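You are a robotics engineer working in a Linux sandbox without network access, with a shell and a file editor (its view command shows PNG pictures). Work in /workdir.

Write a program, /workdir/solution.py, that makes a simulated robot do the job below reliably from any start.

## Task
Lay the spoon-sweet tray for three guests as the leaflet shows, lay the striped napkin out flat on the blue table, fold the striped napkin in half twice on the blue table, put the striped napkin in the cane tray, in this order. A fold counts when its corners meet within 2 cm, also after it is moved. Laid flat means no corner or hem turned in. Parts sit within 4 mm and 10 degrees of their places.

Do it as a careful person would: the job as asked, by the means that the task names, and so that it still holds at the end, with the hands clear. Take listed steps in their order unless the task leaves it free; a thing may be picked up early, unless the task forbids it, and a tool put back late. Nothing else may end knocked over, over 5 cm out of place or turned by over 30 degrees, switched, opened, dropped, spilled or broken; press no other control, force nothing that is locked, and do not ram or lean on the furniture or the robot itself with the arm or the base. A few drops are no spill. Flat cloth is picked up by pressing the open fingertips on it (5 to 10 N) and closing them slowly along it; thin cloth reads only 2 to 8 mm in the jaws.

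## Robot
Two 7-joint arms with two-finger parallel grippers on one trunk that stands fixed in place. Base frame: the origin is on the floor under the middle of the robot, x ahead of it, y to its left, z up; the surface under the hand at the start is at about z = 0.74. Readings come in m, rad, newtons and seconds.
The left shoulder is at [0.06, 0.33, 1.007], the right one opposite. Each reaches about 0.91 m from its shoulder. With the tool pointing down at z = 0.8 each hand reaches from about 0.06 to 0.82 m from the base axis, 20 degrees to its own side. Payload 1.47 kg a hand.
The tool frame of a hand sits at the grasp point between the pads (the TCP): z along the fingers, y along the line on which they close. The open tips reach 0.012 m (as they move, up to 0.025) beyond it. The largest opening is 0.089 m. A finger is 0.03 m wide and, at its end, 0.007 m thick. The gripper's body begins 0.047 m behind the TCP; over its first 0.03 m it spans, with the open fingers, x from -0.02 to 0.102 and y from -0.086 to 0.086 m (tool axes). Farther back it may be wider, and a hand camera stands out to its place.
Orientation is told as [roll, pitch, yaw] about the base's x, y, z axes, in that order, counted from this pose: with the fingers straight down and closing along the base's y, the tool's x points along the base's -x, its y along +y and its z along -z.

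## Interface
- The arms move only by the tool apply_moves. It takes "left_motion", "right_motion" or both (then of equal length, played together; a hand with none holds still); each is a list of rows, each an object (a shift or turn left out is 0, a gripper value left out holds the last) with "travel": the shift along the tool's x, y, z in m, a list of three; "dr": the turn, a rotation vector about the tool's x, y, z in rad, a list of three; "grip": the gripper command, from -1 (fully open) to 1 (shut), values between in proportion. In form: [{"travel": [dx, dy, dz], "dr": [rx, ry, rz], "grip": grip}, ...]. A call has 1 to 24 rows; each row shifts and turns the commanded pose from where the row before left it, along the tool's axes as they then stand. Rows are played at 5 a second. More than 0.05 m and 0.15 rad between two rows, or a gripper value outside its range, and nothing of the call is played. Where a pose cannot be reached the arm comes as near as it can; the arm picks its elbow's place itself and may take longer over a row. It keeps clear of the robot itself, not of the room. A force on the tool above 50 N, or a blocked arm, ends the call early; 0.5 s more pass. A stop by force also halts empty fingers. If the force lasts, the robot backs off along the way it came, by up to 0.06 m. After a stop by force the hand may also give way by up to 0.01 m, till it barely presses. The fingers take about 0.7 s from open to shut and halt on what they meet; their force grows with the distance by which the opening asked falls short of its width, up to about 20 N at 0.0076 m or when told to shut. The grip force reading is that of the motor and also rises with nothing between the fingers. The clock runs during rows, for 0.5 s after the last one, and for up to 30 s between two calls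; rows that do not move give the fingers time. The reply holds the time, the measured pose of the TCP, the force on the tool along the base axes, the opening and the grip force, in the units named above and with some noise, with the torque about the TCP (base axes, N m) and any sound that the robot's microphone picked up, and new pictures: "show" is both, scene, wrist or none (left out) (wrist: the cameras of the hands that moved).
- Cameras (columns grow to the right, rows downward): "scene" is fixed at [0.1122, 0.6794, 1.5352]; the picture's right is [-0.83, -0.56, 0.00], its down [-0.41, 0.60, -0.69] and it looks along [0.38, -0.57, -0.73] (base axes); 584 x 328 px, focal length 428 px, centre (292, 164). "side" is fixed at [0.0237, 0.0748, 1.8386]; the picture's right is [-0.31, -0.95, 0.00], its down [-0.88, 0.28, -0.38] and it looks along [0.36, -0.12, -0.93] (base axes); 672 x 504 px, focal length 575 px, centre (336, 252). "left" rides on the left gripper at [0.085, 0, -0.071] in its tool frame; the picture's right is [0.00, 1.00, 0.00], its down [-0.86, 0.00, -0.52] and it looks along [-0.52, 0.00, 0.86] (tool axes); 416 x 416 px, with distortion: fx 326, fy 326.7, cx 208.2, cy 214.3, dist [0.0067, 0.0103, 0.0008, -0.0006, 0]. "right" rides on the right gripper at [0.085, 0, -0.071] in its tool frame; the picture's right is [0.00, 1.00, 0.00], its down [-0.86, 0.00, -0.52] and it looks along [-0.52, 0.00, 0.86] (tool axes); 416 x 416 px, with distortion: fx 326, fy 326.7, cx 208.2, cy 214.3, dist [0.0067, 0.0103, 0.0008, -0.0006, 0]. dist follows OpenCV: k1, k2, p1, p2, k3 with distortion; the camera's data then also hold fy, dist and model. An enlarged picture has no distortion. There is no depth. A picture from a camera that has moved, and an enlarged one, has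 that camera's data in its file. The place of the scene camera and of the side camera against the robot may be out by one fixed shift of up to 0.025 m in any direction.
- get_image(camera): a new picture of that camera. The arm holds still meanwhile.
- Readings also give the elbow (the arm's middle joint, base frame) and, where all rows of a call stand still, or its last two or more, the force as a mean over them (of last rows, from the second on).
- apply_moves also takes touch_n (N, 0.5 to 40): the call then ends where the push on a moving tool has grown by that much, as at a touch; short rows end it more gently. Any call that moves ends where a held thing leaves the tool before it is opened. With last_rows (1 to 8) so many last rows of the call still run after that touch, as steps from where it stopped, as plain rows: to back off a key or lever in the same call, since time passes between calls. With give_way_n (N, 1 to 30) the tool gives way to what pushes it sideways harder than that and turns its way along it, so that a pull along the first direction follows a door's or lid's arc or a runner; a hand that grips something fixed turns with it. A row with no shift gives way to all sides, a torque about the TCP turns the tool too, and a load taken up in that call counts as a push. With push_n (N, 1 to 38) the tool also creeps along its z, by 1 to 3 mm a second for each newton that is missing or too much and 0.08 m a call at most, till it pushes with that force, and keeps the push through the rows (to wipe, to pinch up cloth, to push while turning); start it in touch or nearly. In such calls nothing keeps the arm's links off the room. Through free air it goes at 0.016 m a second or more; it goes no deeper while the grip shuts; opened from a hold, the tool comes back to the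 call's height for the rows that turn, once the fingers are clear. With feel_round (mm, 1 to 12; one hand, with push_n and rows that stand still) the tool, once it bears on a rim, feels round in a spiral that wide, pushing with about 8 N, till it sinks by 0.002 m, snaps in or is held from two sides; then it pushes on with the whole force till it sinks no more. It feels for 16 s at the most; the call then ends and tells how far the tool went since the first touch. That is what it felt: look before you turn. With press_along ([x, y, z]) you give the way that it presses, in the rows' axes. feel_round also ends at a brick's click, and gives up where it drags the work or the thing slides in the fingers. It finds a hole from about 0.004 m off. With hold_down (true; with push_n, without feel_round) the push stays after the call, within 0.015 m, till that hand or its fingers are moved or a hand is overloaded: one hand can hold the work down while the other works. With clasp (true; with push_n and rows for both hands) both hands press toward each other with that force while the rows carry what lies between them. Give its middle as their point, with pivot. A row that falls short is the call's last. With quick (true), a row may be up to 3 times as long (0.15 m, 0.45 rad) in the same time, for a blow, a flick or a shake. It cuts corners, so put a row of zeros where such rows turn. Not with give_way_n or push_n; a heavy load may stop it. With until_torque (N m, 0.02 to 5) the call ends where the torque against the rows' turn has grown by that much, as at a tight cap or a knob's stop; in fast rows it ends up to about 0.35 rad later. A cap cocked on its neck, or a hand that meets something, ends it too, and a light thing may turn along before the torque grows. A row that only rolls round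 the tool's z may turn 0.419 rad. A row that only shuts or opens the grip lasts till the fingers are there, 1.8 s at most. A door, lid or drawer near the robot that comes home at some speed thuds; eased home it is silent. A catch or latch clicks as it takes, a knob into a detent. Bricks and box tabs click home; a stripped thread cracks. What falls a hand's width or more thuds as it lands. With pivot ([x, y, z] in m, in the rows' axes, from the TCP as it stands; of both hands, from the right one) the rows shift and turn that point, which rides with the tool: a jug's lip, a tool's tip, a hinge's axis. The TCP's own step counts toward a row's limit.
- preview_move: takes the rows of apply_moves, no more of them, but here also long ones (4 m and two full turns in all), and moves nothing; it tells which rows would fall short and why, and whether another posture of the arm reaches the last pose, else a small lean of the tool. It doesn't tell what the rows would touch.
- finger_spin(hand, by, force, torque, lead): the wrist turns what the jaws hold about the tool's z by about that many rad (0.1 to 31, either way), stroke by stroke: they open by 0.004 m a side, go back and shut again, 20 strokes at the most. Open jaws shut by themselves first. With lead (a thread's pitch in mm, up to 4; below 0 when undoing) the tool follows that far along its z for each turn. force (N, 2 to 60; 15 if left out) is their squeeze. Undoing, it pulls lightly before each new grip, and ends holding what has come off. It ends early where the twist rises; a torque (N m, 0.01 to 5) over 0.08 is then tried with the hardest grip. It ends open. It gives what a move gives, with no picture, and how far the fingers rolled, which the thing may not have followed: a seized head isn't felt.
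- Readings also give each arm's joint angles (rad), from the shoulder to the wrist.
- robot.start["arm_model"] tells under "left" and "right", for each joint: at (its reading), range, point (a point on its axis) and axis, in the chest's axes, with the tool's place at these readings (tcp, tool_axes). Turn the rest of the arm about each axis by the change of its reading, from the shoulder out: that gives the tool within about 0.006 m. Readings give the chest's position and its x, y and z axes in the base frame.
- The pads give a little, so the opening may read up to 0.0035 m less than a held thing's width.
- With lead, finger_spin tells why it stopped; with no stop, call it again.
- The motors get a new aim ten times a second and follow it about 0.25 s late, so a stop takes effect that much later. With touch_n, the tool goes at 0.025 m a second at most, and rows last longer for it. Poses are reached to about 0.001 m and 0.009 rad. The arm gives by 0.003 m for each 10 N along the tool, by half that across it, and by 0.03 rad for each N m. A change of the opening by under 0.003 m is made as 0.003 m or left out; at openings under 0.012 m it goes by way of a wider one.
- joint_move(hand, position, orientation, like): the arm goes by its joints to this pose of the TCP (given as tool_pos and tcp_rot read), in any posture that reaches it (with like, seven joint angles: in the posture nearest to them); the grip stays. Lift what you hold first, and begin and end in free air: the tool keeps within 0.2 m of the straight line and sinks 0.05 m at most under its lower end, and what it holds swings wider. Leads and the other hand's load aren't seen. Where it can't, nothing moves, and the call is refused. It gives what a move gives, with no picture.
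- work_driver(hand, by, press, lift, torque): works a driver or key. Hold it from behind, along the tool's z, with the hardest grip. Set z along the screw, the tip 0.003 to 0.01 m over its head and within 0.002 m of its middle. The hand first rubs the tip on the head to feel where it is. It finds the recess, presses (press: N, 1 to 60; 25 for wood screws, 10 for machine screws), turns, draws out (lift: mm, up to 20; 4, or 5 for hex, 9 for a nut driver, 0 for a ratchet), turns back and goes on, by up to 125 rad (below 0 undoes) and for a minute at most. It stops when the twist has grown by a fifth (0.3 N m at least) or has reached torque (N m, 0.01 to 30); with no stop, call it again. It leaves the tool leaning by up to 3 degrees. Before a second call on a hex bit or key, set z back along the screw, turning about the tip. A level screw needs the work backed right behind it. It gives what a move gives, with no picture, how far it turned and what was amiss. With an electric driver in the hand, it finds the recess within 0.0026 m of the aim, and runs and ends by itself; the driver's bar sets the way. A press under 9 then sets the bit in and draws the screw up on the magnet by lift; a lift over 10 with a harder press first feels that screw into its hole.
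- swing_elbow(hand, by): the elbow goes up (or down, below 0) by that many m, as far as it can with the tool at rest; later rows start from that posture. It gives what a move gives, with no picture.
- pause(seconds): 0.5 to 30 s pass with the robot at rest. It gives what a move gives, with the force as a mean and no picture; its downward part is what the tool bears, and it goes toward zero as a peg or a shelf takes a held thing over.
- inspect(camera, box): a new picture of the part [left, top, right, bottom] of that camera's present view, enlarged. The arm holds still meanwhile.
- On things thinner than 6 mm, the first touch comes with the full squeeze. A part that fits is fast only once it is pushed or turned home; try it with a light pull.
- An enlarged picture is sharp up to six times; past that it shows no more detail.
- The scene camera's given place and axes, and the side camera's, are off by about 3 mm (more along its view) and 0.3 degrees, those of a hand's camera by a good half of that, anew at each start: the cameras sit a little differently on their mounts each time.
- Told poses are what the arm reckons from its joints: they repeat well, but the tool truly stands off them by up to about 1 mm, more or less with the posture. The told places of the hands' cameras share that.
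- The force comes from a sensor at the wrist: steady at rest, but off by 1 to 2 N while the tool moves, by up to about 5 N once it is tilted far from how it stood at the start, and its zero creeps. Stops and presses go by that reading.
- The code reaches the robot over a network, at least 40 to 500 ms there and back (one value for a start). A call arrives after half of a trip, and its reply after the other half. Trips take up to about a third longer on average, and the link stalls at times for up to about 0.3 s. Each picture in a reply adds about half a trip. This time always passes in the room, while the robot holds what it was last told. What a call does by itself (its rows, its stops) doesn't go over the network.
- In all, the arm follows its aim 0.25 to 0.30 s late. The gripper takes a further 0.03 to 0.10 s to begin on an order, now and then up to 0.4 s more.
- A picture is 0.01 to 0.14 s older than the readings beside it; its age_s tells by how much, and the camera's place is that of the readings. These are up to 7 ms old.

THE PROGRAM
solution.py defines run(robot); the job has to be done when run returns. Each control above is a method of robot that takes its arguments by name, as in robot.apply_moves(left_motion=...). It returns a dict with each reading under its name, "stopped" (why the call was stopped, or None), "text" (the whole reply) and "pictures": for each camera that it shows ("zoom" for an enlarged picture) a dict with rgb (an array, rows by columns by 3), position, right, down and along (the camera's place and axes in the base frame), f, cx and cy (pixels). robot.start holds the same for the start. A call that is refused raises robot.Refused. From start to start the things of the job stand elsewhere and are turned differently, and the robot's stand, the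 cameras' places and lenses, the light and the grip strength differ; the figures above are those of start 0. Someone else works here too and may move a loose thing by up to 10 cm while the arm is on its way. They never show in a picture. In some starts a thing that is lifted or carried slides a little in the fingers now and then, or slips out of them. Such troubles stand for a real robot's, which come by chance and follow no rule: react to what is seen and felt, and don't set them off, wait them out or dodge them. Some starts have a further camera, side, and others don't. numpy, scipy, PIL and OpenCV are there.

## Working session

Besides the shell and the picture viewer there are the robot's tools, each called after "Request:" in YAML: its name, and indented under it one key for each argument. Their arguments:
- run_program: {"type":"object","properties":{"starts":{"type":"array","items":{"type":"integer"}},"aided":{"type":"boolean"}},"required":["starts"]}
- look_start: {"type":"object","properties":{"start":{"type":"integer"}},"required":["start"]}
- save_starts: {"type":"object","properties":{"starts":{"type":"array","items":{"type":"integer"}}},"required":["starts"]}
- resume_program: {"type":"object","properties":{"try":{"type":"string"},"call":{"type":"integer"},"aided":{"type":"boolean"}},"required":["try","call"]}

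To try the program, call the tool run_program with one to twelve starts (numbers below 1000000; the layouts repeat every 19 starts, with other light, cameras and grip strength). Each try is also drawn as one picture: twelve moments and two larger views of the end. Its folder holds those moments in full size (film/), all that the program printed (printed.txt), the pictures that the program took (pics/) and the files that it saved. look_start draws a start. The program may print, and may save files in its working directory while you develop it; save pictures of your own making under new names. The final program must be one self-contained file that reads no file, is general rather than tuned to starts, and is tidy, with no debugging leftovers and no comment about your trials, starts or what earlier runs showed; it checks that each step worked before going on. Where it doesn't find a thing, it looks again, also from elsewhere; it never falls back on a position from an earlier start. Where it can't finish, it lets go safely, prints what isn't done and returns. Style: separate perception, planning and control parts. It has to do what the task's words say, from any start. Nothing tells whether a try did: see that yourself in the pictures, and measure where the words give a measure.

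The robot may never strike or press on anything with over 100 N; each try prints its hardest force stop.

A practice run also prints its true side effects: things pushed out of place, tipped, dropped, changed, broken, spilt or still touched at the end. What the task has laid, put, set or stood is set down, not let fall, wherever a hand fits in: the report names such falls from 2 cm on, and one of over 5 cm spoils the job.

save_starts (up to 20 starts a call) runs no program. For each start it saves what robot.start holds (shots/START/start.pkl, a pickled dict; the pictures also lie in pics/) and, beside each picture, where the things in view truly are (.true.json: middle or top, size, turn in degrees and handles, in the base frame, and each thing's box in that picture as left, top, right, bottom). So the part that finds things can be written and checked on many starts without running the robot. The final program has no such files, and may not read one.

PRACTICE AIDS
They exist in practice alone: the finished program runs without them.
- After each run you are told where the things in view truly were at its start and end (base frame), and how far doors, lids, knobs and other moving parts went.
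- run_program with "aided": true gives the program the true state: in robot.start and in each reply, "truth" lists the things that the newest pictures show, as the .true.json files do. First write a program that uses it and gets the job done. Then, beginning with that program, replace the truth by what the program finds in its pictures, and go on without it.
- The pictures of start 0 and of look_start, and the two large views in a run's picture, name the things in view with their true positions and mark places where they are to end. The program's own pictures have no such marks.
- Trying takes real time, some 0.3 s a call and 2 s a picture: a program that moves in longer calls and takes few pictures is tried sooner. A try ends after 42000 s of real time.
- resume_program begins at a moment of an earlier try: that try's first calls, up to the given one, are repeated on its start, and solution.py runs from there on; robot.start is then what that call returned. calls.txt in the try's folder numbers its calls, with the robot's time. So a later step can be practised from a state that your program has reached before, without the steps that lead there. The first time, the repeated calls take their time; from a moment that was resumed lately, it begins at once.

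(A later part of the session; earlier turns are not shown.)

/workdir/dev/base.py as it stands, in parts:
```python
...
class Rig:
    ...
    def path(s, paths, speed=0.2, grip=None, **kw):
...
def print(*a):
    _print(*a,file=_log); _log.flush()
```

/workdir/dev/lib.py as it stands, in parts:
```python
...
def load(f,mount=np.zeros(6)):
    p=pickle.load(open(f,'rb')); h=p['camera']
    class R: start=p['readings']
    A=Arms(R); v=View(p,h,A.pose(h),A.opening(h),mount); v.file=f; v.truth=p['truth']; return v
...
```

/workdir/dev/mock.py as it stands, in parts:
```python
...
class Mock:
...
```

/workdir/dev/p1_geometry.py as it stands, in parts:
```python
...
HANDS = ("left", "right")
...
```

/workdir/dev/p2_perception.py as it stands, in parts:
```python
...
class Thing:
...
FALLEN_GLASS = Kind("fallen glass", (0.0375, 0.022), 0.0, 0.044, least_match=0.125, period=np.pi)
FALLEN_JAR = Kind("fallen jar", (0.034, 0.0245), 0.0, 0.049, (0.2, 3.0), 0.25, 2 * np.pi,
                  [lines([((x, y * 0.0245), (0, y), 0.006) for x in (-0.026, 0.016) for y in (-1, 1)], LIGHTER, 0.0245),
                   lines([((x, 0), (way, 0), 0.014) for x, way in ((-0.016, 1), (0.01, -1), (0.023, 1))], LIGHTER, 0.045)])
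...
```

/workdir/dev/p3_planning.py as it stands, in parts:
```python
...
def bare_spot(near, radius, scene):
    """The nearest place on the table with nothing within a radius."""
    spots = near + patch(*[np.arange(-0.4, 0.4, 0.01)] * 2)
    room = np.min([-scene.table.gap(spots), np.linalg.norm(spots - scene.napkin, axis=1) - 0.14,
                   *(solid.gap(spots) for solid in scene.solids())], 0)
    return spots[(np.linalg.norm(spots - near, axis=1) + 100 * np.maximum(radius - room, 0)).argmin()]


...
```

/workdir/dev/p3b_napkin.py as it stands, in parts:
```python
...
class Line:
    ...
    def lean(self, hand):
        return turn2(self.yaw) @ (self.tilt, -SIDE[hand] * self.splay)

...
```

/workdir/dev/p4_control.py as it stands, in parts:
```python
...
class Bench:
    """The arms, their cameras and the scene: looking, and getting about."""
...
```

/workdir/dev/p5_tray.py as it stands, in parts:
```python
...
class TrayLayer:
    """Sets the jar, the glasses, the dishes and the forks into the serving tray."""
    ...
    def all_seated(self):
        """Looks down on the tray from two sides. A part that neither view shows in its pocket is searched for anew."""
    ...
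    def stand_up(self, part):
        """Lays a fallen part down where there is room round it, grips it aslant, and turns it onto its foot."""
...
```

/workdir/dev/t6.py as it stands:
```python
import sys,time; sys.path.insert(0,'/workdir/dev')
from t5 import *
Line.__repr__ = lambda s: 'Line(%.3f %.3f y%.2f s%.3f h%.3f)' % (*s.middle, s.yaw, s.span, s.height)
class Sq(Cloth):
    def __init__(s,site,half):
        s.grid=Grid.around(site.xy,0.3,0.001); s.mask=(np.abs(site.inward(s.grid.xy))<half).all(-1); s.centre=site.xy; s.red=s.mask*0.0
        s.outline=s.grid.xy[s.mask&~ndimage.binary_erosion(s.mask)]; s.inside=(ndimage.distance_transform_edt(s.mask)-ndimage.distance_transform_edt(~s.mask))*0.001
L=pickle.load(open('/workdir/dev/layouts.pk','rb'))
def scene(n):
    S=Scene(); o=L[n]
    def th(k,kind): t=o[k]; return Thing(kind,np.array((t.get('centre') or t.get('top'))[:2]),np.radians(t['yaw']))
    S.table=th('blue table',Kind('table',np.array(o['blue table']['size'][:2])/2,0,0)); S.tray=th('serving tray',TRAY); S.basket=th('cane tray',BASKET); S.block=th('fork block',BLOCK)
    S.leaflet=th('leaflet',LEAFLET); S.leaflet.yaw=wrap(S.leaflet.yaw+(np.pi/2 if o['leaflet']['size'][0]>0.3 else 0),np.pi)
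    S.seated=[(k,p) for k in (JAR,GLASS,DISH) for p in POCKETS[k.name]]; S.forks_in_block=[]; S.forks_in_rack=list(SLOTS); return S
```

```bash
cd /workdir/dev; cat > /tmp/a.py <<'E'
import sys,time; sys.path.insert(0,'/workdir/dev')
from mock import *
from t6 import scene, L
import glob
f=sorted(glob.glob('/workdir/runs/063_start271/c0*.pkl'))[0]; v=load(f)
for kind,w in ((FALLEN_GLASS,0.044),(FALLEN_JAR,0.048)):
    S=scene(3); o=L[3]; nk=[v_ for k,v_ in o.items() if 'napkin' in k][0]; S.napkin=np.array((nk.get('centre') or nk.get('top'))[:2]); S.seated=S.seated[:3]
    M=Mock(v); M.held=w; M.floor=0.02
    _am=M.apply_moves
    def am(**kw):
        r=_am(**kw)
        for h in HANDS: r[h+'_grip_force']=20 if r[h+'_width']<=w else 0
        return r
    M.apply_moves=am
    B=Bench(M); B.scene=S; B.calibrated=set(HANDS); S.refresh=lambda *a,**k: True
    part=Thing(kind,bare_spot(S.tray.xy,0.06,S),0.3); S.loose=[part]
    T=TrayLayer(B); T.stand_up(part); print(S.loose[0].kind.name,S.loose[0].xy,M.n,min(c[2] for c in M.calls))
    for h,p,m in M.calls[-60::6]: print(h,p.p.round(3),round(p.yaw,2),p.lean.round(2),round(m,3))
S.tray.score=1; B.survey=lambda:None
print(T.all_seated())
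E
OMP_NUM_THREADS=1 python3 /tmp/a.py; grep -n "def overview_pose" -A8 p3b_napkin.py
```

```text
RIGHT left [0.5214 0.1128] 0.6599999999999998
PLAN fallen glass Transfer(hand='left', tilt=0.0, pick=<lib.Pose object at 0x7f6d1d5c0670>, place=<lib.Pose object at 0x7f6d1d5c06e0>, cost=np.float64(0.5415961887996532))
WIDTHS [44. 44.]
ASLANT False 0.044
glass [0.5076 0.102 ] 29 0.03851315648276419
right [ 0.25 -0.62  1.1 ] 2.2 [ 0. -0.] 0.13
left [0.521 0.113 0.832] -2.48 [0. 0.] 0.057
left [0.521 0.113 0.862] -2.48 [0. 0.] 0.065
left [0.513 0.106 0.772] -2.48 [0. 0.] 0.042
left [0.508 0.102 0.825] -2.48 [-0.47 -0.37] 0.108
RIGHT left [0.5214 0.1128] 0.6599999999999998
PLAN fallen jar Transfer(hand='left', tilt=0.0, pick=<lib.Pose object at 0x7f6d1d547150>, place=<lib.Pose object at 0x7f6d1d547070>, cost=np.float64(0.9134981607495024))
ASLANT True 0.048
jar [0.5325 0.1214] 23 0.04030580205946475
right [ 0.25 -0.62  1.1 ] 2.2 [ 0. -0.] 0.13
left [0.521 0.113 0.832] -2.48 [0. 0.] 0.057
left [0.521 0.113 0.862] -2.48 [0. 0.] 0.065
left [0.532 0.121 0.818] -2.48 [0.75 0.58] 0.05
CHECK jar [-0.7785  3.7367] 0.53125
CHECK glass [2.1641 2.1308] 0.515625
CHECK glass [-3.0321  0.2922] 0.08823529411764706
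CHECK jar [-0.7785  3.7367] 0.53125
CHECK glass [2.1686 2.4222] 0.62
CHECK glass [-3.0321  0.2922] 0.08823529411764706
CHECK jar [-0.7785  3.7367] 0.53125
CHECK glass [0. 0.] 0.1171875
CHECK glass [-4.995  -1.9676] 0.038461538461538464
False
54:def overview_pose(hand, spot, distance, turn=0.0):
55-    """A pose that looks straight down on a spot, or at a slant where that is out of reach."""
56-    yaw = bearing(spot - SHOULDER[hand][:2]) + np.pi + turn
57-    poses = [viewing_pose(lifted(spot, 0), distance, yaw, slant, 0.1) for slant in (0.1, 0.0, 0.2, -0.1, 0.3, -0.2, -0.35)]
58-    return max(poses, key=lambda pose: min(reach_margin(hand, pose), 0.02))
59-
60-
61-def plan_pivot(site, solids):
62-    """The spot near the site where the napkin has room to turn round."""
```

Request:
run_program:
  starts: [280,281,282,283,284,285,286,287,288,289,290,291]
  aided: true

```text
start 280: the program ran to its end; ended at 1084 s after 604 calls; force stops 0; side effects: none; picture: runs/065_start280/film.png
truly, at the start (base frame, m): serving tray middle [0.49, 0.22, 0.761], turned -82.0 degrees; guest glass middle [0.334, 0.264, 0.778], turned 159.0 degrees; sweet dish middle [0.371, 0.656, 0.756], turned -76.0 degrees; sweet fork middle [0.226, 0.169, 0.8], turned -67.0 degrees; guest glass middle [0.384, 0.421, 0.778], turned -19.0 degrees; sweet dish middle [0.293, 0.362, 0.756], turned 50.0 degrees; sweet fork middle [0.236, 0.147, 0.8], turned -67.0 degrees; guest glass middle [0.479, 0.512, 0.778], turned -142.0 degrees; sweet dish middle [0.255, 0.276, 0.756], turned -90.0 degrees; sweet fork middle [0.25, 0.127, 0.8], turned -67.0 degrees; fig sweet jar middle [0.352, 0.046, 0.774], turned 79.0 degrees; striped napkin middle [0.408, -0.04, 0.755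], its own corners [[0.292, -0.006, 0.747], [0.336, -0.038, 0.741], [0.518, -0.048, 0.741], [0.461, 0.059, 0.741]], 33% lying open; blue table top [0.555, 0.1, 0.74], turned 90.0 degrees; cane tray top [0.317, -0.27, 0.745], turned 84.0 degrees; fork block middle [0.238, 0.148, 0.757], turned -67.0 degrees; leaflet middle [0.757, 0.227, 0.873], turned -100.0 degrees
truly, at the end (base frame, m): serving tray middle [0.49, 0.22, 0.761], turned -82.0 degrees; guest glass middle [0.529, 0.2, 0.786], turned 139.0 degrees; sweet dish middle [0.442, 0.319, 0.764], turned -163.0 degrees; sweet fork middle [0.46, 0.14, 0.808], turned 98.0 degrees; guest glass middle [0.511, 0.329, 0.786], turned 18.0 degrees; sweet dish middle [0.451, 0.256, 0.764], turned -9.0 degrees; sweet fork middle [0.473, 0.094, 0.808], turned -82.0 degrees; guest glass middle [0.52, 0.264, 0.786], turned 140.0 degrees; sweet dish middle [0.461, 0.191, 0.764], turned 157.0 degrees; sweet fork middle [0.469, 0.117, 0.808], turned -82.0 degrees; fig sweet jar middle [0.539, 0.126, 0.782], turned -124.0 degrees; striped napkin middle [0.408, -0.04, 0.755], its own corners [[0.292, -0.006, 0.747], [0.336, -0.038, 0.741], [0.518, -0.048, 0.741], [0.461, 0.059, 0.741]], 33% lying open; blue table top [0.555, 0.1, 0.74], turned 90.0 degrees; cane tray top [0.317, -0.27, 0.745], turned 84.0 degrees

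start 281: the program ran to its end; ended at 981 s after 585 calls; force stops 0; side effects: none; picture: runs/065_start281/film.png
truly, at the start (base frame, m): serving tray middle [0.658, 0.056, 0.761], turned -92.0 degrees; guest glass middle [0.807, 0.348, 0.778], turned -80.0 degrees; sweet dish middle [0.539, 0.336, 0.756], turned 100.0 degrees; sweet fork middle [0.41, 0.04, 0.8], turned -93.0 degrees; guest glass middle [0.536, 0.435, 0.778], turned 32.0 degrees; sweet dish middle [0.484, 0.045, 0.756], turned 100.0 degrees; sweet fork middle [0.408, 0.016, 0.8], turned -93.0 degrees; guest glass middle [0.484, 0.209, 0.778], turned -150.0 degrees; sweet dish middle [0.387, 0.223, 0.756], turned 50.0 degrees; sweet fork middle [0.413, -0.008, 0.8], turned -93.0 degrees; fig sweet jar middle [0.619, 0.304, 0.774], turned 93.0 degrees; striped napkin middle [0.548, -0.224, 0.755], its own corners [[0.434, -0.187, 0.741], [0.478, -0.226, 0.741], [0.643, -0.228, 0.741], [0.606, -0.13, 0.741]], 31% lying open; blue table top [0.705, -0.05, 0.74], turned 90.0 degrees; cane tray top [0.561, -0.462, 0.745], turned 94.0 degrees; fork block middle [0.411, 0.016, 0.757], turned -93.0 degrees; cane tray middle [0.561, -0.462, 0.751], turned -86.0 degrees
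truly, at the end (base frame, m): serving tray middle [0.659, 0.056, 0.761], turned -92.0 degrees; guest glass middle [0.695, 0.094, 0.786], turned -148.0 degrees; sweet dish middle [0.626, 0.097, 0.764], turned 49.0 degrees; sweet fork middle [0.618, -0.041, 0.808], turned -92.0 degrees; guest glass middle [0.698, 0.16, 0.786], turned -45.0 degrees; sweet dish middle [0.622, 0.031, 0.764], turned 73.0 degrees; sweet fork middle [0.623, -0.017, 0.808], turned -92.0 degrees; guest glass middle [0.694, 0.031, 0.786], turned 13.0 degrees; sweet dish middle [0.628, 0.162, 0.764], turned 18.0 degrees; sweet fork middle [0.617, -0.066, 0.808], turned 88.0 degrees; fig sweet jar middle [0.691, -0.045, 0.782], turned 106.0 degrees; striped napkin middle [0.548, -0.224, 0.755], its own corners [[0.434, -0.187, 0.741], [0.478, -0.226, 0.741], [0.643, -0.228, 0.741], [0.606, -0.13, 0.741]], 31% lying open; blue table top [0.705, -0.05, 0.74], turned 90.0 degrees; cane tray top [0.561, -0.462, 0.745], turned 94.0 degrees

start 282: the program ran to its end; ended at 1663 s after 835 calls; force stops 0; side effects: none; picture: runs/065_start282/film.png
truly, at the start (base frame, m): serving tray middle [0.589, 0.185, 0.761], turned -93.0 degrees; guest glass middle [0.452, 0.305, 0.778], turned 138.0 degrees; sweet dish middle [0.389, 0.423, 0.756], turned 8.0 degrees; sweet fork middle [0.329, 0.05, 0.8], turned -51.0 degrees; guest glass middle [0.692, 0.42, 0.778], turned 90.0 degrees; sweet dish middle [0.332, 0.333, 0.756], turned -60.0 degrees; sweet fork middle [0.344, 0.031, 0.8], turned -51.0 degrees; guest glass middle [0.484, 0.424, 0.778], turned -129.0 degrees; sweet dish middle [0.37, 0.182, 0.756], turned -125.0 degrees; sweet fork middle [0.364, 0.016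, 0.8], turned -51.0 degrees; fig sweet jar middle [0.46, 0.071, 0.774], turned 23.0 degrees; striped napkin middle [0.529, -0.149, 0.756], its own corners [[0.44, -0.086, 0.741], [0.468, -0.131, 0.741], [0.629, -0.192, 0.741], [0.577, -0.061, 0.741]], 31% lying open; blue table top [0.655, 0.05, 0.74], turned 90.0 degrees; cane tray top [0.509, -0.385, 0.745], turned 120.0 degrees; fork block middle [0.346, 0.033, 0.757], turned -51.0 degrees; cane tray middle [0.509, -0.385, 0.751], turned -60.0 degrees
truly, at the end (base frame, m): serving tray middle [0.589, 0.185, 0.761], turned -93.0 degrees; guest glass middle [0.624, 0.158, 0.786], turned 95.0 degrees; sweet dish middle [0.389, 0.423, 0.756], turned 8.0 degrees; sweet fork middle [0.329, 0.05, 0.8], turned -51.0 degrees; guest glass middle [0.689, 0.429, 0.761], turned 46.0 degrees; sweet dish middle [0.332, 0.333, 0.756], turned -60.0 degrees; sweet fork middle [0.344, 0.031, 0.8], turned -51.0 degrees; guest glass middle [0.628, 0.223, 0.786], turned 153.0 degrees; sweet dish middle [0.37, 0.182, 0.756], turned -125.0 degrees; sweet fork middle [0.364, 0.016, 0.8], turned -51.0 degrees; fig sweet jar middle [0.619, 0.082, 0.782], turned 177.0 degrees; striped napkin middle [0.529, -0.149, 0.756], its own corners [[0.44, -0.086, 0.741], [0.468, -0.131, 0.741], [0.629, -0.192, 0.741], [0.577, -0.061, 0.741]], 31% lying open; blue table top [0.655, 0.05, 0.74], turned 90.0 degrees; cane tray top [0.509, -0.385, 0.745], turned 120.0 degrees

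start 283: the program ran to its end; ended at 1151 s after 554 calls; force stops 1, the hardest at 88 N; side effects: none; picture: runs/065_start283/film.png
truly, at the start (base frame, m): serving tray middle [0.507, 0.156, 0.761], turned -95.0 degrees; guest glass middle [0.638, 0.519, 0.778], turned -131.0 degrees; sweet dish middle [0.284, 0.322, 0.756], turned -142.0 degrees; sweet fork middle [0.256, 0.06, 0.8], turned -107.0 degrees; guest glass middle [0.552, 0.442, 0.778], turned 3.0 degrees; sweet dish middle [0.427, 0.437, 0.756], turned -121.0 degrees; sweet fork middle [0.249, 0.037, 0.8], turned -107.0 degrees; guest glass middle [0.383, 0.543, 0.778], turned 5.0 degrees; sweet dish middle [0.269, 0.227, 0.756], turned 175.0 degrees; sweet fork middle [0.247, 0.013, 0.8], turned -107.0 degrees; fig sweet jar middle [0.368, 0.13, 0.774], turned 1.0 degrees; striped napkin middle [0.403, -0.171, 0.755], its own corners [[0.322, -0.084, 0.741], [0.347, -0.137, 0.741], [0.49, -0.233, 0.741], [0.5, -0.122, 0.741]], 31% lying open; blue table top [0.555, 0.0, 0.74], turned 90.0 degrees; cane tray top [0.397, -0.445, 0.745], turned 77.0 degrees; leaflet middle [0.745, 0.095, 0.873], turned -90.0 degrees; fork block middle [0.251, 0.036, 0.757], turned -107.0 degrees
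truly, at the end (base frame, m): serving tray middle [0.507, 0.156, 0.761], turned -95.0 degrees; guest glass middle [0.673, 0.531, 0.761], turned 176.0 degrees; sweet dish middle [0.284, 0.322, 0.756], turned -142.0 degrees; sweet fork middle [0.256, 0.06, 0.8], turned -107.0 degrees; guest glass middle [0.541, 0.129, 0.786], turned -63.0 degrees; sweet dish middle [0.427, 0.437, 0.756], turned -121.0 degrees; sweet fork middle [0.249, 0.037, 0.8], turned -107.0 degrees; guest glass middle [0.383, 0.543, 0.778], turned 5.0 degrees; sweet dish middle [0.269, 0.227, 0.756], turned 175.0 degrees; sweet fork middle [0.247, 0.013, 0.8], turned -107.0 degrees; fig sweet jar middle [0.535, 0.055, 0.782], turned -53.0 degrees; striped napkin middle [0.403, -0.171, 0.755], its own corners [[0.322, -0.084, 0.741], [0.347, -0.137, 0.741], [0.49, -0.233, 0.741], [0.5, -0.122, 0.741]], 31% lying open; blue table top [0.555, 0.0, 0.74], turned 90.0 degrees; cane tray top [0.397, -0.445, 0.745], turned 77.0 degrees; cane tray middle [0.397, -0.445, 0.751], turned -103.0 degrees

start 284: the program ran to its end; ended at 988 s after 563 calls; force stops 0; side effects: none; picture: runs/065_start284/film.png
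truly, at the start (base frame, m): serving tray middle [0.61, 0.044, 0.761], turned -83.0 degrees; guest glass middle [0.68, 0.445, 0.778], turned -64.0 degrees; sweet dish middle [0.379, 0.389, 0.756], turned -71.0 degrees; sweet fork middle [0.32, 0.073, 0.8], turned -84.0 degrees; guest glass middle [0.56, 0.486, 0.778], turned 107.0 degrees; sweet dish middle [0.408, 0.14, 0.756], turned -152.0 degrees; sweet fork middle [0.323, 0.049, 0.8], turned -84.0 degrees; guest glass middle [0.66, 0.362, 0.778], turned 64.0 degrees; sweet dish middle [0.45, 0.236, 0.756], turned -89.0 degrees; sweet fork middle [0.33, 0.026, 0.8], turned -84.0 degrees; fig sweet jar middle [0.553, 0.373, 0.774], turned 169.0 degrees; striped napkin middle [0.572, -0.213, 0.755], its own corners [[0.482, -0.139, 0.743], [0.51, -0.182, 0.741], [0.656, -0.252, 0.741], [0.622, -0.134, 0.741]], 30% lying open; blue table top [0.655, -0.05, 0.74], turned 90.0 degrees; cane tray top [0.582, -0.518, 0.745], turned 118.0 degrees; fork block middle [0.325, 0.049, 0.757], turned -84.0 degrees
truly, at the end (base frame, m): serving tray middle [0.609, 0.043, 0.761], turned -84.0 degrees; guest glass middle [0.641, 0.086, 0.786], turned 101.0 degrees; sweet dish middle [0.564, 0.143, 0.764], turned -123.0 degrees; sweet fork middle [0.578, -0.036, 0.808], turned 96.0 degrees; guest glass middle [0.635, 0.15, 0.786], turned 38.0 degrees; sweet dish middle [0.578, 0.014, 0.764], turned -165.0 degrees; guest glass middle [0.649, 0.022, 0.786], turned 27.0 degrees; sweet dish middle [0.571, 0.079, 0.764], turned -118.0 degrees; sweet fork middle [0.585, -0.059, 0.808], turned -83.0 degrees; fig sweet jar middle [0.655, -0.052, 0.782], turned 48.0 degrees; striped napkin middle [0.572, -0.213, 0.755], its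 own corners [[0.482, -0.139, 0.743], [0.51, -0.182, 0.741], [0.656, -0.252, 0.741], [0.622, -0.134, 0.741]], 30% lying open; blue table top [0.655, -0.05, 0.74], turned 90.0 degrees; cane tray top [0.582, -0.518, 0.745], turned 118.0 degrees

start 285: the program ran to its end; ended at 913 s after 566 calls; force stops 0; side effects: none; picture: runs/065_start285/film.png
truly, at the start (base frame, m): serving tray middle [0.536, 0.117, 0.761], turned -98.0 degrees; guest glass middle [0.41, 0.405, 0.778], turned 129.0 degrees; sweet dish middle [0.271, 0.227, 0.756], turned 111.0 degrees; sweet fork middle [0.344, 0.09, 0.8], turned -78.0 degrees; guest glass middle [0.54, 0.428, 0.778], turned 31.0 degrees; sweet dish middle [0.361, 0.3, 0.756], turned -75.0 degrees; sweet fork middle [0.349, 0.066, 0.8], turned -78.0 degrees; guest glass middle [0.496, 0.326, 0.778], turned 56.0 degrees; sweet dish middle [0.449, -0.097, 0.756], turned -111.0 degrees; sweet fork middle [0.359, 0.044, 0.8], turned -78.0 degrees; fig sweet jar middle [0.374, 0.199, 0.774], turned 131.0 degrees; striped napkin middle [0.468, -0.205, 0.755], its own corners [[0.357, -0.154, 0.741], [0.399, -0.19, 0.741], [0.548, -0.212, 0.741], [0.526, -0.111, 0.742]], 32% lying open; blue table top [0.605, -0.05, 0.74], turned 90.0 degrees; cane tray top [0.466, -0.45, 0.745], turned 128.0 degrees; fork block middle [0.352, 0.067, 0.757], turned -78.0 degrees; cane tray middle [0.466, -0.45, 0.751], turned -52.0 degrees
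truly, at the end (base frame, m): serving tray middle [0.536, 0.117, 0.761], turned -98.0 degrees; guest glass middle [0.579, 0.153, 0.786], turned 50.0 degrees; sweet dish middle [0.518, 0.225, 0.764], turned -2.0 degrees; sweet fork middle [0.491, 0.047, 0.808], turned 82.0 degrees; guest glass middle [0.586, 0.216, 0.786], turned -28.0 degrees; sweet dish middle [0.509, 0.162, 0.764], turned -129.0 degrees; sweet fork middle [0.486, 0.0, 0.808], turned -98.0 degrees; guest glass middle [0.57, 0.087, 0.786], turned 3.0 degrees; sweet dish middle [0.501, 0.098, 0.764], turned -119.0 degrees; sweet fork middle [0.488, 0.024, 0.808], turned -98.0 degrees; fig sweet jar middle [0.558, 0.013, 0.782], turned 138.0 degrees; striped napkin middle [0.468, -0.205, 0.755], its own corners [[0.357, -0.154, 0.741], [0.399, -0.19, 0.741], [0.548, -0.212, 0.741], [0.526, -0.111, 0.742]], 32% lying open; blue table top [0.605, -0.05, 0.74], turned 90.0 degrees; cane tray top [0.466, -0.45, 0.745], turned 128.0 degrees; cane tray middle [0.466, -0.45, 0.751], turned -52.0 degrees

start 286: the program ran to its end; ended at 1087 s after 607 calls; force stops 0; side effects: none; picture: runs/065_start286/film.png
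truly, at the start (base frame, m): serving tray middle [0.639, 0.168, 0.761], turned -98.0 degrees; guest glass middle [0.553, 0.379, 0.778], turned 1.0 degrees; sweet dish middle [0.465, 0.143, 0.756], turned -66.0 degrees; sweet fork middle [0.371, 0.148, 0.8], turned -94.0 degrees; guest glass middle [0.655, 0.409, 0.778], turned 173.0 degrees; sweet dish middle [0.732, 0.514, 0.756], turned -83.0 degrees; sweet fork middle [0.369, 0.124, 0.8], turned -94.0 degrees; guest glass middle [0.408, 0.442, 0.778], turned 123.0 degrees; sweet dish middle [0.44, 0.342, 0.756], turned 71.0 degrees; sweet fork middle [0.373, 0.099, 0.8], turned -94.0 degrees; fig sweet jar middle [0.42, -0.049, 0.774], turned -66.0 degrees; striped napkin middle [0.553, -0.135, 0.755], its own corners [[0.462, -0.07, 0.741], [0.481, -0.1, 0.741], [0.651, -0.175, 0.741], [0.624, -0.059, 0.741]], 31% lying open; blue table top [0.705, 0.05, 0.74], turned 90.0 degrees; cane tray top [0.606, -0.383, 0.745], turned 85.0 degrees; cane tray middle [0.606, -0.383, 0.751], turned -95.0 degrees; fork block middle [0.372, 0.123, 0.757], turned -94.0 degrees
truly, at the end (base frame, m): serving tray middle [0.639, 0.168, 0.761], turned -98.0 degrees; guest glass middle [0.67, 0.138, 0.786], turned -57.0 degrees; sweet dish middle [0.603, 0.149, 0.764], turned -100.0 degrees; sweet fork middle [0.585, 0.076, 0.808], turned 82.0 degrees; guest glass middle [0.68, 0.204, 0.786], turned 158.0 degrees; sweet dish middle [0.62, 0.278, 0.764], turned -56.0 degrees; sweet fork middle [0.587, 0.051, 0.808], turned -98.0 degrees; guest glass middle [0.689, 0.268, 0.786], turned 156.0 degrees; sweet dish middle [0.61, 0.212, 0.764], turned 17.0 degrees; sweet fork middle [0.589, 0.1, 0.808], turned -98.0 degrees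; fig sweet jar middle [0.662, 0.064, 0.782], turned 45.0 degrees; striped napkin middle [0.553, -0.135, 0.755], its own corners [[0.462, -0.07, 0.741], [0.481, -0.1, 0.741], [0.651, -0.175, 0.741], [0.624, -0.059, 0.741]], 31% lying open; blue table top [0.705, 0.05, 0.74], turned 90.0 degrees; cane tray top [0.606, -0.383, 0.745], turned 85.0 degrees

start 287: the program ran to its end; ended at 915 s after 538 calls; force stops 0; side effects: none; picture: runs/065_start287/film.png
truly, at the start (base frame, m): serving tray middle [0.552, 0.145, 0.761], turned -79.0 degrees; guest glass middle [0.343, 0.307, 0.778], turned -174.0 degrees; sweet dish middle [0.424, 0.538, 0.756], turned 131.0 degrees; sweet fork middle [0.377, 0.152, 0.8], turned -87.0 degrees; guest glass middle [0.507, 0.425, 0.778], turned -89.0 degrees; sweet dish middle [0.394, -0.043, 0.756], turned 73.0 degrees; sweet fork middle [0.378, 0.128, 0.8], turned -87.0 degrees; guest glass middle [0.56, 0.351, 0.778], turned -61.0 degrees; sweet dish middle [0.36, 0.407, 0.756], turned 65.0 degrees; sweet fork middle [0.385, 0.105, 0.8], turned -87.0 degrees; fig sweet jar middle [0.669, 0.389, 0.774], turned -111.0 degrees; striped napkin middle [0.59, -0.135, 0.754], its own corners [[0.525, -0.038, 0.741], [0.532, -0.092, 0.741], [0.675, -0.209, 0.741], [0.687, -0.086, 0.742]], 31% lying open; blue table top [0.655, 0.05, 0.74], turned 90.0 degrees; cane tray top [0.504, -0.424, 0.745], turned 107.0 degrees; fork block middle [0.381, 0.129, 0.757], turned -87.0 degrees; cane tray middle [0.504, -0.424, 0.751], turned -73.0 degrees
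truly, at the end (base frame, m): serving tray middle [0.552, 0.145, 0.761], turned -79.0 degrees; guest glass middle [0.568, 0.255, 0.786], turned -123.0 degrees; sweet dish middle [0.499, 0.244, 0.764], turned 62.0 degrees; sweet fork middle [0.531, 0.065, 0.808], turned 101.0 degrees; guest glass middle [0.579, 0.192, 0.786], turned -148.0 degrees; sweet dish middle [0.524, 0.115, 0.764], turned 84.0 degrees; sweet fork middle [0.541, 0.018, 0.808], turned -79.0 degrees; guest glass middle [0.592, 0.127, 0.786], turned -101.0 degrees; sweet dish middle [0.512, 0.179, 0.764], turned 10.0 degrees; sweet fork middle [0.536, 0.042, 0.808], turned -80.0 degrees; fig sweet jar middle [0.605, 0.055, 0.782], turned -29.0 degrees; striped napkin middle [0.59, -0.135, 0.754], its own corners [[0.525, -0.038, 0.741], [0.532, -0.092, 0.741], [0.675, -0.209, 0.741], [0.687, -0.086, 0.742]], 31% lying open; blue table top [0.655, 0.05, 0.74], turned 90.0 degrees; cane tray top [0.504, -0.424, 0.745], turned 107.0 degrees

start 288: the program ran to its end; ended at 1318 s after 815 calls; force stops 0; side effects: none; picture: runs/065_start288/film.png
truly, at the start (base frame, m): serving tray middle [0.547, 0.307, 0.761], turned 179.0 degrees; guest glass middle [0.61, 0.615, 0.778], turned 96.0 degrees; sweet dish middle [0.35, 0.436, 0.756], turned -75.0 degrees; sweet fork middle [0.354, 0.165, 0.8], turned -87.0 degrees; guest glass middle [0.472, 0.483, 0.778], turned -132.0 degrees; sweet dish middle [0.442, 0.066, 0.756], turned 164.0 degrees; sweet fork middle [0.355, 0.141, 0.8], turned -87.0 degrees; guest glass middle [0.466, 0.592, 0.778], turned 16.0 degrees; sweet dish middle [0.344, 0.267, 0.756], turned 86.0 degrees; sweet fork middle [0.362, 0.117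, 0.8], turned -87.0 degrees; fig sweet jar middle [0.541, 0.13, 0.774], turned 20.0 degrees; striped napkin middle [0.555, -0.143, 0.757], its own corners [[0.453, -0.093, 0.741], [0.492, -0.126, 0.74], [0.652, -0.169, 0.741], [0.611, -0.056, 0.744]], 31% lying open; blue table top [0.655, 0.05, 0.74], turned 90.0 degrees; cane tray top [0.518, -0.403, 0.745], turned 58.0 degrees; fork block middle [0.358, 0.141, 0.757], turned -87.0 degrees; cane tray middle [0.518, -0.403, 0.751], turned -122.0 degrees
truly, at the end (base frame, m): serving tray middle [0.547, 0.307, 0.761], turned 179.0 degrees; guest glass middle [0.586, 0.27, 0.786], turned 66.0 degrees; sweet dish middle [0.588, 0.341, 0.764], turned -57.0 degrees; sweet fork middle [0.424, 0.345, 0.808], turned 179.0 degrees; guest glass middle [0.521, 0.272, 0.786], turned -157.0 degrees; sweet dish middle [0.653, 0.341, 0.764], turned -125.0 degrees; sweet fork middle [0.355, 0.141, 0.8], turned -88.0 degrees; guest glass middle [0.651, 0.27, 0.786], turned 70.0 degrees; sweet dish middle [0.523, 0.343, 0.764], turned 141.0 degrees; sweet fork middle [0.316, 0.107, 0.744], turned 175.0 degrees; fig sweet jar middle [0.447, 0.274, 0.782], turned 133.0 degrees; striped napkin middle [0.555, -0.143, 0.757], its own corners [[0.453, -0.093, 0.741], [0.492, -0.126, 0.74], [0.652, -0.169, 0.741], [0.611, -0.056, 0.744]], 31% lying open; blue table top [0.655, 0.05, 0.74], turned 90.0 degrees; cane tray top [0.518, -0.403, 0.745], turned 58.0 degrees

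start 289: the program ran to its end; ended at 1009 s after 584 calls; force stops 0; side effects: none; picture: runs/065_start289/film.png
truly, at the start (base frame, m): serving tray middle [0.659, 0.162, 0.761], turned -85.0 degrees; guest glass middle [0.589, 0.51, 0.778], turned -46.0 degrees; sweet dish middle [0.456, 0.215, 0.756], turned 45.0 degrees; sweet fork middle [0.368, 0.094, 0.8], turned -90.0 degrees; guest glass middle [0.738, 0.478, 0.778], turned 169.0 degrees; sweet dish middle [0.434, -0.114, 0.756], turned -166.0 degrees; sweet fork middle [0.368, 0.07, 0.8], turned -90.0 degrees; guest glass middle [0.579, 0.387, 0.778], turned 10.0 degrees; sweet dish middle [0.524, 0.105, 0.756], turned -177.0 degrees; sweet fork middle [0.374, 0.046, 0.8], turned -90.0 degrees; fig sweet jar middle [0.443, 0.466, 0.774], turned 85.0 degrees; striped napkin middle [0.571, -0.184, 0.756], its own corners [[0.468, -0.134, 0.742], [0.498, -0.181, 0.741], [0.658, -0.187, 0.741], [0.639, -0.099, 0.741]], 30% lying open; blue table top [0.705, 0.0, 0.74], turned 90.0 degrees; cane tray top [0.579, -0.453, 0.745], turned 126.0 degrees; fork block middle [0.371, 0.07, 0.757], turned -90.0 degrees
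truly, at the end (base frame, m): serving tray middle [0.659, 0.162, 0.761], turned -85.0 degrees; guest glass middle [0.685, 0.269, 0.786], turned -122.0 degrees; sweet dish middle [0.621, 0.197, 0.764], turned 15.0 degrees; sweet fork middle [0.634, 0.06, 0.808], turned 95.0 degrees; guest glass middle [0.692, 0.204, 0.786], turned -164.0 degrees; sweet dish middle [0.614, 0.261, 0.764], turned -157.0 degrees; sweet fork middle [0.636, 0.036, 0.808], turned -85.0 degrees; guest glass middle [0.698, 0.14, 0.786], turned -36.0 degrees; sweet dish middle [0.627, 0.132, 0.764], turned 163.0 degrees; sweet fork middle [0.632, 0.083, 0.808], turned -85.0 degrees; fig sweet jar middle [0.704, 0.064, 0.782], turned 43.0 degrees; striped napkin middle [0.571, -0.184, 0.756], its own corners [[0.468, -0.134, 0.742], [0.498, -0.181, 0.741], [0.658, -0.187, 0.741], [0.639, -0.099, 0.741]], 30% lying open; blue table top [0.705, 0.0, 0.74], turned 90.0 degrees; cane tray top [0.579, -0.453, 0.745], turned 126.0 degrees

start 290: the program ran to its end; ended at 1595 s after 822 calls; force stops 0; side effects: none; picture: runs/065_start290/film.png
truly, at the start (base frame, m): serving tray middle [0.5, 0.162, 0.761], turned -88.0 degrees; guest glass middle [0.548, 0.363, 0.778], turned 13.0 degrees; sweet dish middle [0.247, 0.571, 0.756], turned -149.0 degrees; sweet fork middle [0.229, 0.097, 0.8], turned -84.0 degrees; guest glass middle [0.446, 0.391, 0.778], turned -71.0 degrees; sweet dish middle [0.266, 0.238, 0.756], turned 27.0 degrees; sweet fork middle [0.232, 0.073, 0.8], turned -84.0 degrees; guest glass middle [0.665, 0.523, 0.778], turned -148.0 degrees; sweet dish middle [0.356, 0.393, 0.756], turned -42.0 degrees; sweet fork middle [0.239, 0.05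, 0.8], turned -84.0 degrees; fig sweet jar middle [0.368, 0.093, 0.774], turned 10.0 degrees; striped napkin middle [0.443, -0.072, 0.755], its own corners [[0.349, -0.006, 0.741], [0.369, -0.031, 0.741], [0.537, -0.113, 0.741], [0.535, -0.006, 0.741]], 31% lying open; blue table top [0.555, 0.05, 0.74], turned 90.0 degrees; cane tray top [0.367, -0.377, 0.745], turned 111.0 degrees; fork block middle [0.234, 0.074, 0.757], turned -84.0 degrees; leaflet middle [0.787, 0.086, 0.873], turned -90.0 degrees
truly, at the end (base frame, m): serving tray middle [0.5, 0.162, 0.761], turned -88.0 degrees; guest glass middle [0.537, 0.138, 0.786], turned -36.0 degrees; sweet dish middle [0.464, 0.264, 0.764], turned 113.0 degrees; sweet fork middle [0.467, 0.086, 0.808], turned 92.0 degrees; guest glass middle [0.536, 0.202, 0.786], turned 149.0 degrees; sweet dish middle [0.466, 0.136, 0.764], turned 8.0 degrees; sweet fork middle [0.47, 0.037, 0.808], turned -88.0 degrees; guest glass middle [0.533, 0.267, 0.786], turned 133.0 degrees; sweet dish middle [0.465, 0.2, 0.764], turned -100.0 degrees; sweet fork middle [0.463, 0.061, 0.808], turned -88.0 degrees; fig sweet jar middle [0.54, 0.062, 0.782], turned 118.0 degrees; striped napkin middle [0.443, -0.072, 0.755], its own corners [[0.349, -0.006, 0.741], [0.369, -0.031, 0.741], [0.537, -0.113, 0.741], [0.535, -0.006, 0.741]], 31% lying open; blue table top [0.555, 0.05, 0.74], turned 90.0 degrees; cane tray top [0.367, -0.377, 0.745], turned 111.0 degrees; cane tray middle [0.367, -0.377, 0.751], turned -69.0 degrees

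start 291: the program ran to its end; ended at 1213 s after 635 calls; force stops 0; side effects: none; picture: runs/065_start291/film.png
truly, at the start (base frame, m): serving tray middle [0.587, 0.133, 0.761], turned 97.0 degrees; guest glass middle [0.51, 0.386, 0.778], turned 23.0 degrees; sweet dish middle [0.587, 0.474, 0.756], turned -128.0 degrees; sweet fork middle [0.392, 0.166, 0.8], turned -74.0 degrees; guest glass middle [0.688, 0.409, 0.778], turned 110.0 degrees; sweet dish middle [0.481, 0.522, 0.756], turned 177.0 degrees; sweet fork middle [0.398, 0.143, 0.8], turned -74.0 degrees; guest glass middle [0.674, 0.533, 0.778], turned 107.0 degrees; sweet dish middle [0.406, 0.371, 0.756], turned 119.0 degrees; sweet fork middle [0.41, 0.121, 0.8], turned -74.0 degrees; fig sweet jar middle [0.358, -0.063, 0.774], turned -71.0 degrees; striped napkin middle [0.524, -0.186, 0.754], its own corners [[0.444, -0.099, 0.741], [0.47, -0.148, 0.741], [0.615, -0.259, 0.741], [0.63, -0.158, 0.741]], 31% lying open; blue table top [0.705, 0.0, 0.74], turned 90.0 degrees; cane tray top [0.61, -0.466, 0.745], turned 111.0 degrees; fork block middle [0.401, 0.143, 0.757], turned -74.0 degrees
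truly, at the end (base frame, m): serving tray middle [0.587, 0.133, 0.761], turned 97.0 degrees; guest glass middle [0.549, 0.152, 0.786], turned -20.0 degrees; sweet dish middle [0.627, 0.096, 0.764], turned 175.0 degrees; sweet fork middle [0.608, 0.259, 0.808], turned 97.0 degrees; guest glass middle [0.555, 0.089, 0.786], turned -52.0 degrees; sweet dish middle [0.634, 0.032, 0.764], turned 109.0 degrees; sweet fork middle [0.609, 0.211, 0.808], turned -83.0 degrees; guest glass middle [0.566, 0.024, 0.786], turned 29.0 degrees; sweet dish middle [0.618, 0.16, 0.764], turned 70.0 degrees; sweet fork middle [0.61, 0.236, 0.808], turned -83.0 degrees; fig sweet jar middle [0.538, 0.226, 0.782], turned -6.0 degrees; striped napkin middle [0.524, -0.186, 0.754], its own corners [[0.444, -0.099, 0.741], [0.47, -0.148, 0.741], [0.615, -0.259, 0.741], [0.63, -0.158, 0.741]], 31% lying open; blue table top [0.705, 0.0, 0.74], turned 90.0 degrees; cane tray top [0.61, -0.466, 0.745], turned 111.0 degrees
```

```bash
cd /workdir/runs; for s in 280 281 284 288; do echo "== $s"; grep -v '^  #' 065_start$s/log.txt | grep -E '^(TOPPLED|STRAY|RIGHT|WIDTHS|ASLANT|SETBACK|CHECK|ROCK|BACK|FORKS|TROUBLE|TRAY)' | cut -c1-230; done
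```

```text
== 280
TOPPLED jar
STRAY [('jar', array([0.4836, 0.1068]), np.float64(0.0), np.float64(0.35), np.float64(0.51)), ('fallen jar', array([0.351 , 0.1802]), np.float64(0.41), np.float64(0.71), np.float64(0.86)), ('fallen jar', array([0.5004, 0.2622]), n
SETBACK it slipped in the fingers
RIGHT right [ 0.5935 -0.1292] -1.14
ASLANT True 0.048
TOPPLED glass
STRAY [('glass', array([0.4867, 0.1029]), np.float64(0.0), np.float64(0.16), np.float64(0.49)), ('fallen glass', array([0.3825, 0.4075]), np.float64(1.75), np.float32(0.27), 0.8)]
SETBACK it slipped in the fingers
RIGHT left [0.5935 0.5308] 1.86
WIDTHS [47.7 45.6]
ASLANT False 0.0477
SETBACK the jaws missed it
SETBACK it is not where it was
CHECK jar [ 0.9864 -0.2814] 0.9688
CHECK glass [0.4501 0.0708] 1.0
CHECK glass [ 0.179  -0.9197] 1.0
CHECK glass [ 0.4626 -0.2036] 0.9688
CHECK dish [2.0216 0.2113] 1.0
CHECK dish [1.1746 0.5564] 1.0
CHECK dish [ 0.9315 -0.3841] 1.0
FORKS held [0.49 0.22] ['x-22 y-0.3 yaw-13 tilt2']
FORKS open [0.49 0.22] ['x-25 y0.1 yaw-13 tilt1']
ROCK w25.1 y+ is tray -1 slot -0.6 4.3:0.0 9.8:-0.4 11.9:-0.1 11.8:-0.1 12.8:-0.0 13.8:-0.0 14.9:-2.4
FORKS stop [0.49 0.22] ['x-24 y-4.2 yaw0 tilt6']
BACK -8.9:-0.0
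FORKS done [0.49 0.22] ['x-25 y-4.0 yaw0 tilt4']
FORKS held [0.49 0.22] ['x-1 y-0.3 yaw13 tilt0', 'x-25 y-4.0 yaw0 tilt4']
FORKS open [0.49 0.22] ['x-0 y-1.4 yaw13 tilt1', 'x-25 y-4.0 yaw0 tilt4']
ROCK w25.7 y+ is tray -1 slot -1.1 5.5:0.0 9.6:0.0 10.5:0.0 12.5:-0.1 12.5:0.0 14.5:-0.5 14.4:-0.3 15.4:-3.1
FORKS stop [0.49 0.22] ['x-1 y-4.4 yaw0 tilt6', 'x-24 y-4.2 yaw0 tilt6']
BACK -8.0:0.1
FORKS done [0.49 0.22] ['x-0 y0.6 yaw0 tilt0', 'x-24 y-4.2 yaw0 tilt6']
FORKS held [0.49 0.22] ['x-0 y0.6 yaw0 tilt0', 'x-24 y-4.2 yaw0 tilt6', 'x24 y0.2 yaw0 tilt1']
FORKS open [0.49 0.22] ['x-0 y0.6 yaw0 tilt0', 'x-24 y-4.2 yaw0 tilt6', 'x23 y0.3 yaw0 tilt0']
ROCK w25.1 y+ is tray -1 slot 0.7 4.9:0.0 10.4:-0.2 10.7:-0.2 11.9:-0.1 12.6:0.0 14.7:0.0 14.6:-0.1 16.5:-1.6 16.2:-2.4
FORKS stop [0.49 0.22] ['x-0 y0.6 yaw0 tilt0', 'x-24 y-5.1 yaw0 tilt6', 'x23 y-4.8 yaw0 tilt6']
BACK -7.8:-0.1
FORKS done [0.49 0.22] ['x-0 y0.6 yaw0 tilt0', 'x-24 y-5.1 yaw0 tilt6', 'x23 y1.3 yaw0 tilt1']
TRAY DONE 602
FORKS end [0.49 0.22] ['x-0 y0.6 yaw0 tilt0', 'x-24 y-5.1 yaw0 tilt6', 'x23 y1.3 yaw0 tilt1']
== 281
TOPPLED jar
SETBACK it slipped in the fingers
SETBACK it does not go in
TOPPLED glass
SETBACK it slipped in the fingers
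CHECK jar [1.0866 0.0845] 1.0
CHECK glass [0.589  0.4628] 0.9688
CHECK glass [-0.7459 -0.6842] 0.9219
CHECK glass [-1.1048 -0.0587] 0.9531
CHECK dish [-1.0895 -1.8322] 1.0
CHECK dish [-0.0999 -0.7039] 1.0
CHECK dish [-0.7198 -1.1013] 1.0
FORKS held [0.658 0.056] ['x24 y-1.0 yaw-15 tilt0']
FORKS open [0.658 0.056] ['x24 y-1.0 yaw-15 tilt0']
ROCK w25.7 y+ is tray +1 slot 1.5 5.3:0.0 9.1:0.4 11.7:0.3 11.7:0.4 12.9:0.2 14.5:-0.2 14.3:-0.5 14.9:-3.4
FORKS stop [0.658 0.056] ['x23 y3.9 yaw0 tilt6']
BACK -8.0:0.0
FORKS done [0.659 0.056] ['x24 y-3.0 yaw0 tilt0']
FORKS held [0.659 0.056] ['x-1 y-0.9 yaw16 tilt1', 'x24 y-3.0 yaw0 tilt0']
FORKS open [0.659 0.056] ['x-1 y-0.9 yaw15 tilt0', 'x24 y-3.0 yaw0 tilt0']
ROCK w24.5 y+ is tray +1 slot 0.8 4.5:0.0 10.2:-0.3 11.0:-0.2 12.0:-0.2 12.6:-0.4 13.8:-2.6
FORKS stop [0.659 0.056] ['x-1 y3.1 yaw0 tilt6', 'x24 y-2.0 yaw0 tilt0']
BACK -9.5:-0.2
FORKS done [0.659 0.056] ['x-1 y-1.9 yaw0 tilt1', 'x24 y-2.0 yaw0 tilt0']
FORKS held [0.659 0.056] ['x-1 y-1.9 yaw0 tilt0', 'x-25 y0.3 yaw0 tilt0', 'x24 y-2.0 yaw0 tilt0']
FORKS open [0.659 0.056] ['x-1 y-2.9 yaw0 tilt0', 'x-25 y0.3 yaw0 tilt0', 'x24 y-2.0 yaw0 tilt0']
ROCK w25.2 y+ is tray +1 slot -0.7 4.5:0.0 9.5:0.1 11.3:0.2 12.3:-0.0 12.3:0.3 13.2:-3.0
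FORKS stop [0.659 0.056] ['x-1 y-1.9 yaw0 tilt0', 'x-25 y3.3 yaw0 tilt6', 'x24 y-2.0 yaw0 tilt0']
BACK -9.2:0.3
FORKS done [0.659 0.056] ['x-1 y-1.9 yaw0 tilt0', 'x-25 y2.3 yaw0 tilt5', 'x24 y-2.0 yaw0 tilt0']
TRAY DONE 583
FORKS end [0.659 0.056] ['x-1 y-1.9 yaw0 tilt0', 'x-25 y2.3 yaw0 tilt5', 'x24 y-2.0 yaw0 tilt0']
== 284
TOPPLED jar
SETBACK it slipped in the fingers
TOPPLED glass
STRAY [('glass', array([ 0.5837, -0.0934]), np.float64(0.0), np.float64(0.16), np.float64(0.48)), ('fallen glass', array([0.678 , 0.4225]), np.float64(0.7), np.float32(0.24), 0.8)]
SETBACK it slipped in the fingers
RIGHT left [0.6595 0.354 ] 1.14
WIDTHS [47.5 45.1]
ASLANT False 0.0473
CHECK jar [-0.774  -0.1407] 1.0
CHECK glass [ 1.0914 -0.2101] 0.9531
CHECK glass [ 1.16  -0.724] 0.9531
CHECK glass [ 1.5794 -1.1316] 1.0
CHECK dish [ 0.2162 -0.8636] 1.0
CHECK dish [ 0.452  -0.1535] 1.0
CHECK dish [ 0.8023 -0.8374] 1.0
FORKS held [0.61  0.044] ['x-23 y0.1 yaw-12 tilt1']
FORKS open [0.61  0.044] ['x-23 y-0.8 yaw-12 tilt1']
ROCK w24.4 y+ is tray -1 slot -0.4 5.0:0.0 9.7:0.1 11.1:0.3 12.6:0.2 12.6:0.2 13.9:0.2 14.6:-2.1
FORKS stop [0.61  0.044] ['x-24 y-4.7 yaw0 tilt6']
BACK -9.3:0.1
FORKS done [0.61  0.044] ['x-24 y1.3 yaw0 tilt1']
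FORKS held [0.61  0.044] ['x-24 y1.3 yaw0 tilt1', 'x0 y-0.7 yaw11 tilt0']
FORKS open [0.61  0.044] ['x-24 y1.3 yaw0 tilt1', 'x0 y-0.7 yaw10 tilt0']
ROCK w25.2 y+ is tray -1 slot -0.7 5.1:0.0 10.9:0.1 10.8:0.1 11.7:0.1 13.1:0.2 14.1:-0.4 14.2:-1.9 14.6:-3.8
FORKS stop [0.61  0.044] ['x-1 y-4.5 yaw0 tilt6', 'x-24 y-4.7 yaw0 tilt6']
BACK -7.8:0.4
FORKS done [0.61  0.044] ['x-1 y0.4 yaw0 tilt1', 'x-24 y-4.7 yaw0 tilt6']
FORKS held [0.61  0.044] ['x-1 y0.4 yaw0 tilt0', 'x-24 y-4.7 yaw0 tilt6', 'x25 y-2.7 yaw0 tilt1']
FORKS open [0.61  0.044] ['x-24 y-4.7 yaw0 tilt6', 'x0 y-0.7 yaw0 tilt0', 'x25 y-2.7 yaw0 tilt0']
ROCK w25.6 y+ is tray -1 slot -0.8 5.4:0.0 10.3:0.2 10.2:-0.1 12.6:-0.2 12.4:-0.1 13.2:-1.9 14.9:-4.0
FORKS stop [0.609 0.043] ['x-0 y1.2 yaw1 tilt0', 'x-24 y-3.4 yaw0 tilt6', 'x24 y-3.4 yaw0 tilt6']
BACK -8.0:0.2
FORKS done [0.609 0.043] ['x-0 y1.2 yaw1 tilt0', 'x-24 y-3.4 yaw0 tilt6', 'x24 y2.6 yaw1 tilt1']
TRAY DONE 561
FORKS end [0.609 0.043] ['x-0 y1.2 yaw1 tilt0', 'x-24 y-3.4 yaw0 tilt6', 'x24 y2.6 yaw1 tilt1']
== 288
TOPPLED jar
STRAY [('jar', array([0.4561, 0.33  ]), np.float64(0.0), np.float64(0.24), np.float64(0.52)), ('fallen jar', array([0.5421, 0.1215]), np.float64(4.58), np.float64(0.47), np.float64(0.85)), ('fallen jar', array([0.5875, 0.3677]), n
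SETBACK it slipped in the fingers
RIGHT left [0.5486 0.1   ] -1.94
ASLANT True 0.048
TOPPLED glass
SETBACK it slipped in the fingers
STRAY [('glass', array([0.4641, 0.3257]), np.float64(0.0), np.float64(0.16), np.float64(0.53)), ('fallen glass', array([0.4755, 0.5845]), np.float64(2.27), np.float32(0.24), 0.8)]
SETBACK it is not where it was
RIGHT left [0.4766 0.5685] -0.98
WIDTHS [43.2 45.4]
ASLANT True 0.0461
CHECK jar [0.8383 1.4304] 1.0
CHECK glass [-0.4367 -0.1774] 0.9531
CHECK glass [ 0.0079 -0.3383] 0.9531
CHECK glass [-0.5716  0.9021] 0.8594
CHECK dish [0.562  1.6118] 1.0
CHECK dish [-0.0379  0.8379] 1.0
CHECK dish [0.7544 1.4637] 1.0
FORKS held [0.547 0.307] ['x22 y-0.2 yaw-11 tilt4']
FORKS open [0.547 0.307] ['x22 y0.8 yaw-9 tilt4']
ROCK w25.3 y+ is tray +1 slot -2.3 5.7:0.0 9.4:0.0 11.0:0.1 12.4:0.1 12.4:0.2 14.2:-2.1
FORKS stop [0.547 0.307] ['x20 y3.8 yaw1 tilt8']
BACK -10.0:0.7
FORKS done [0.547 0.307] ['x21 y-2.2 yaw0 tilt5']
SETBACK it does not go in
SETBACK the jaws missed it
SETBACK the jaws missed it
SETBACK the jaws missed it
SETBACK the jaws missed it
SETBACK the jaws missed it
TROUBLE a fork is not in the rack: the jaws missed it
FORKS end [0.547 0.307] ['x25 y-0.1 yaw0 tilt0']
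```

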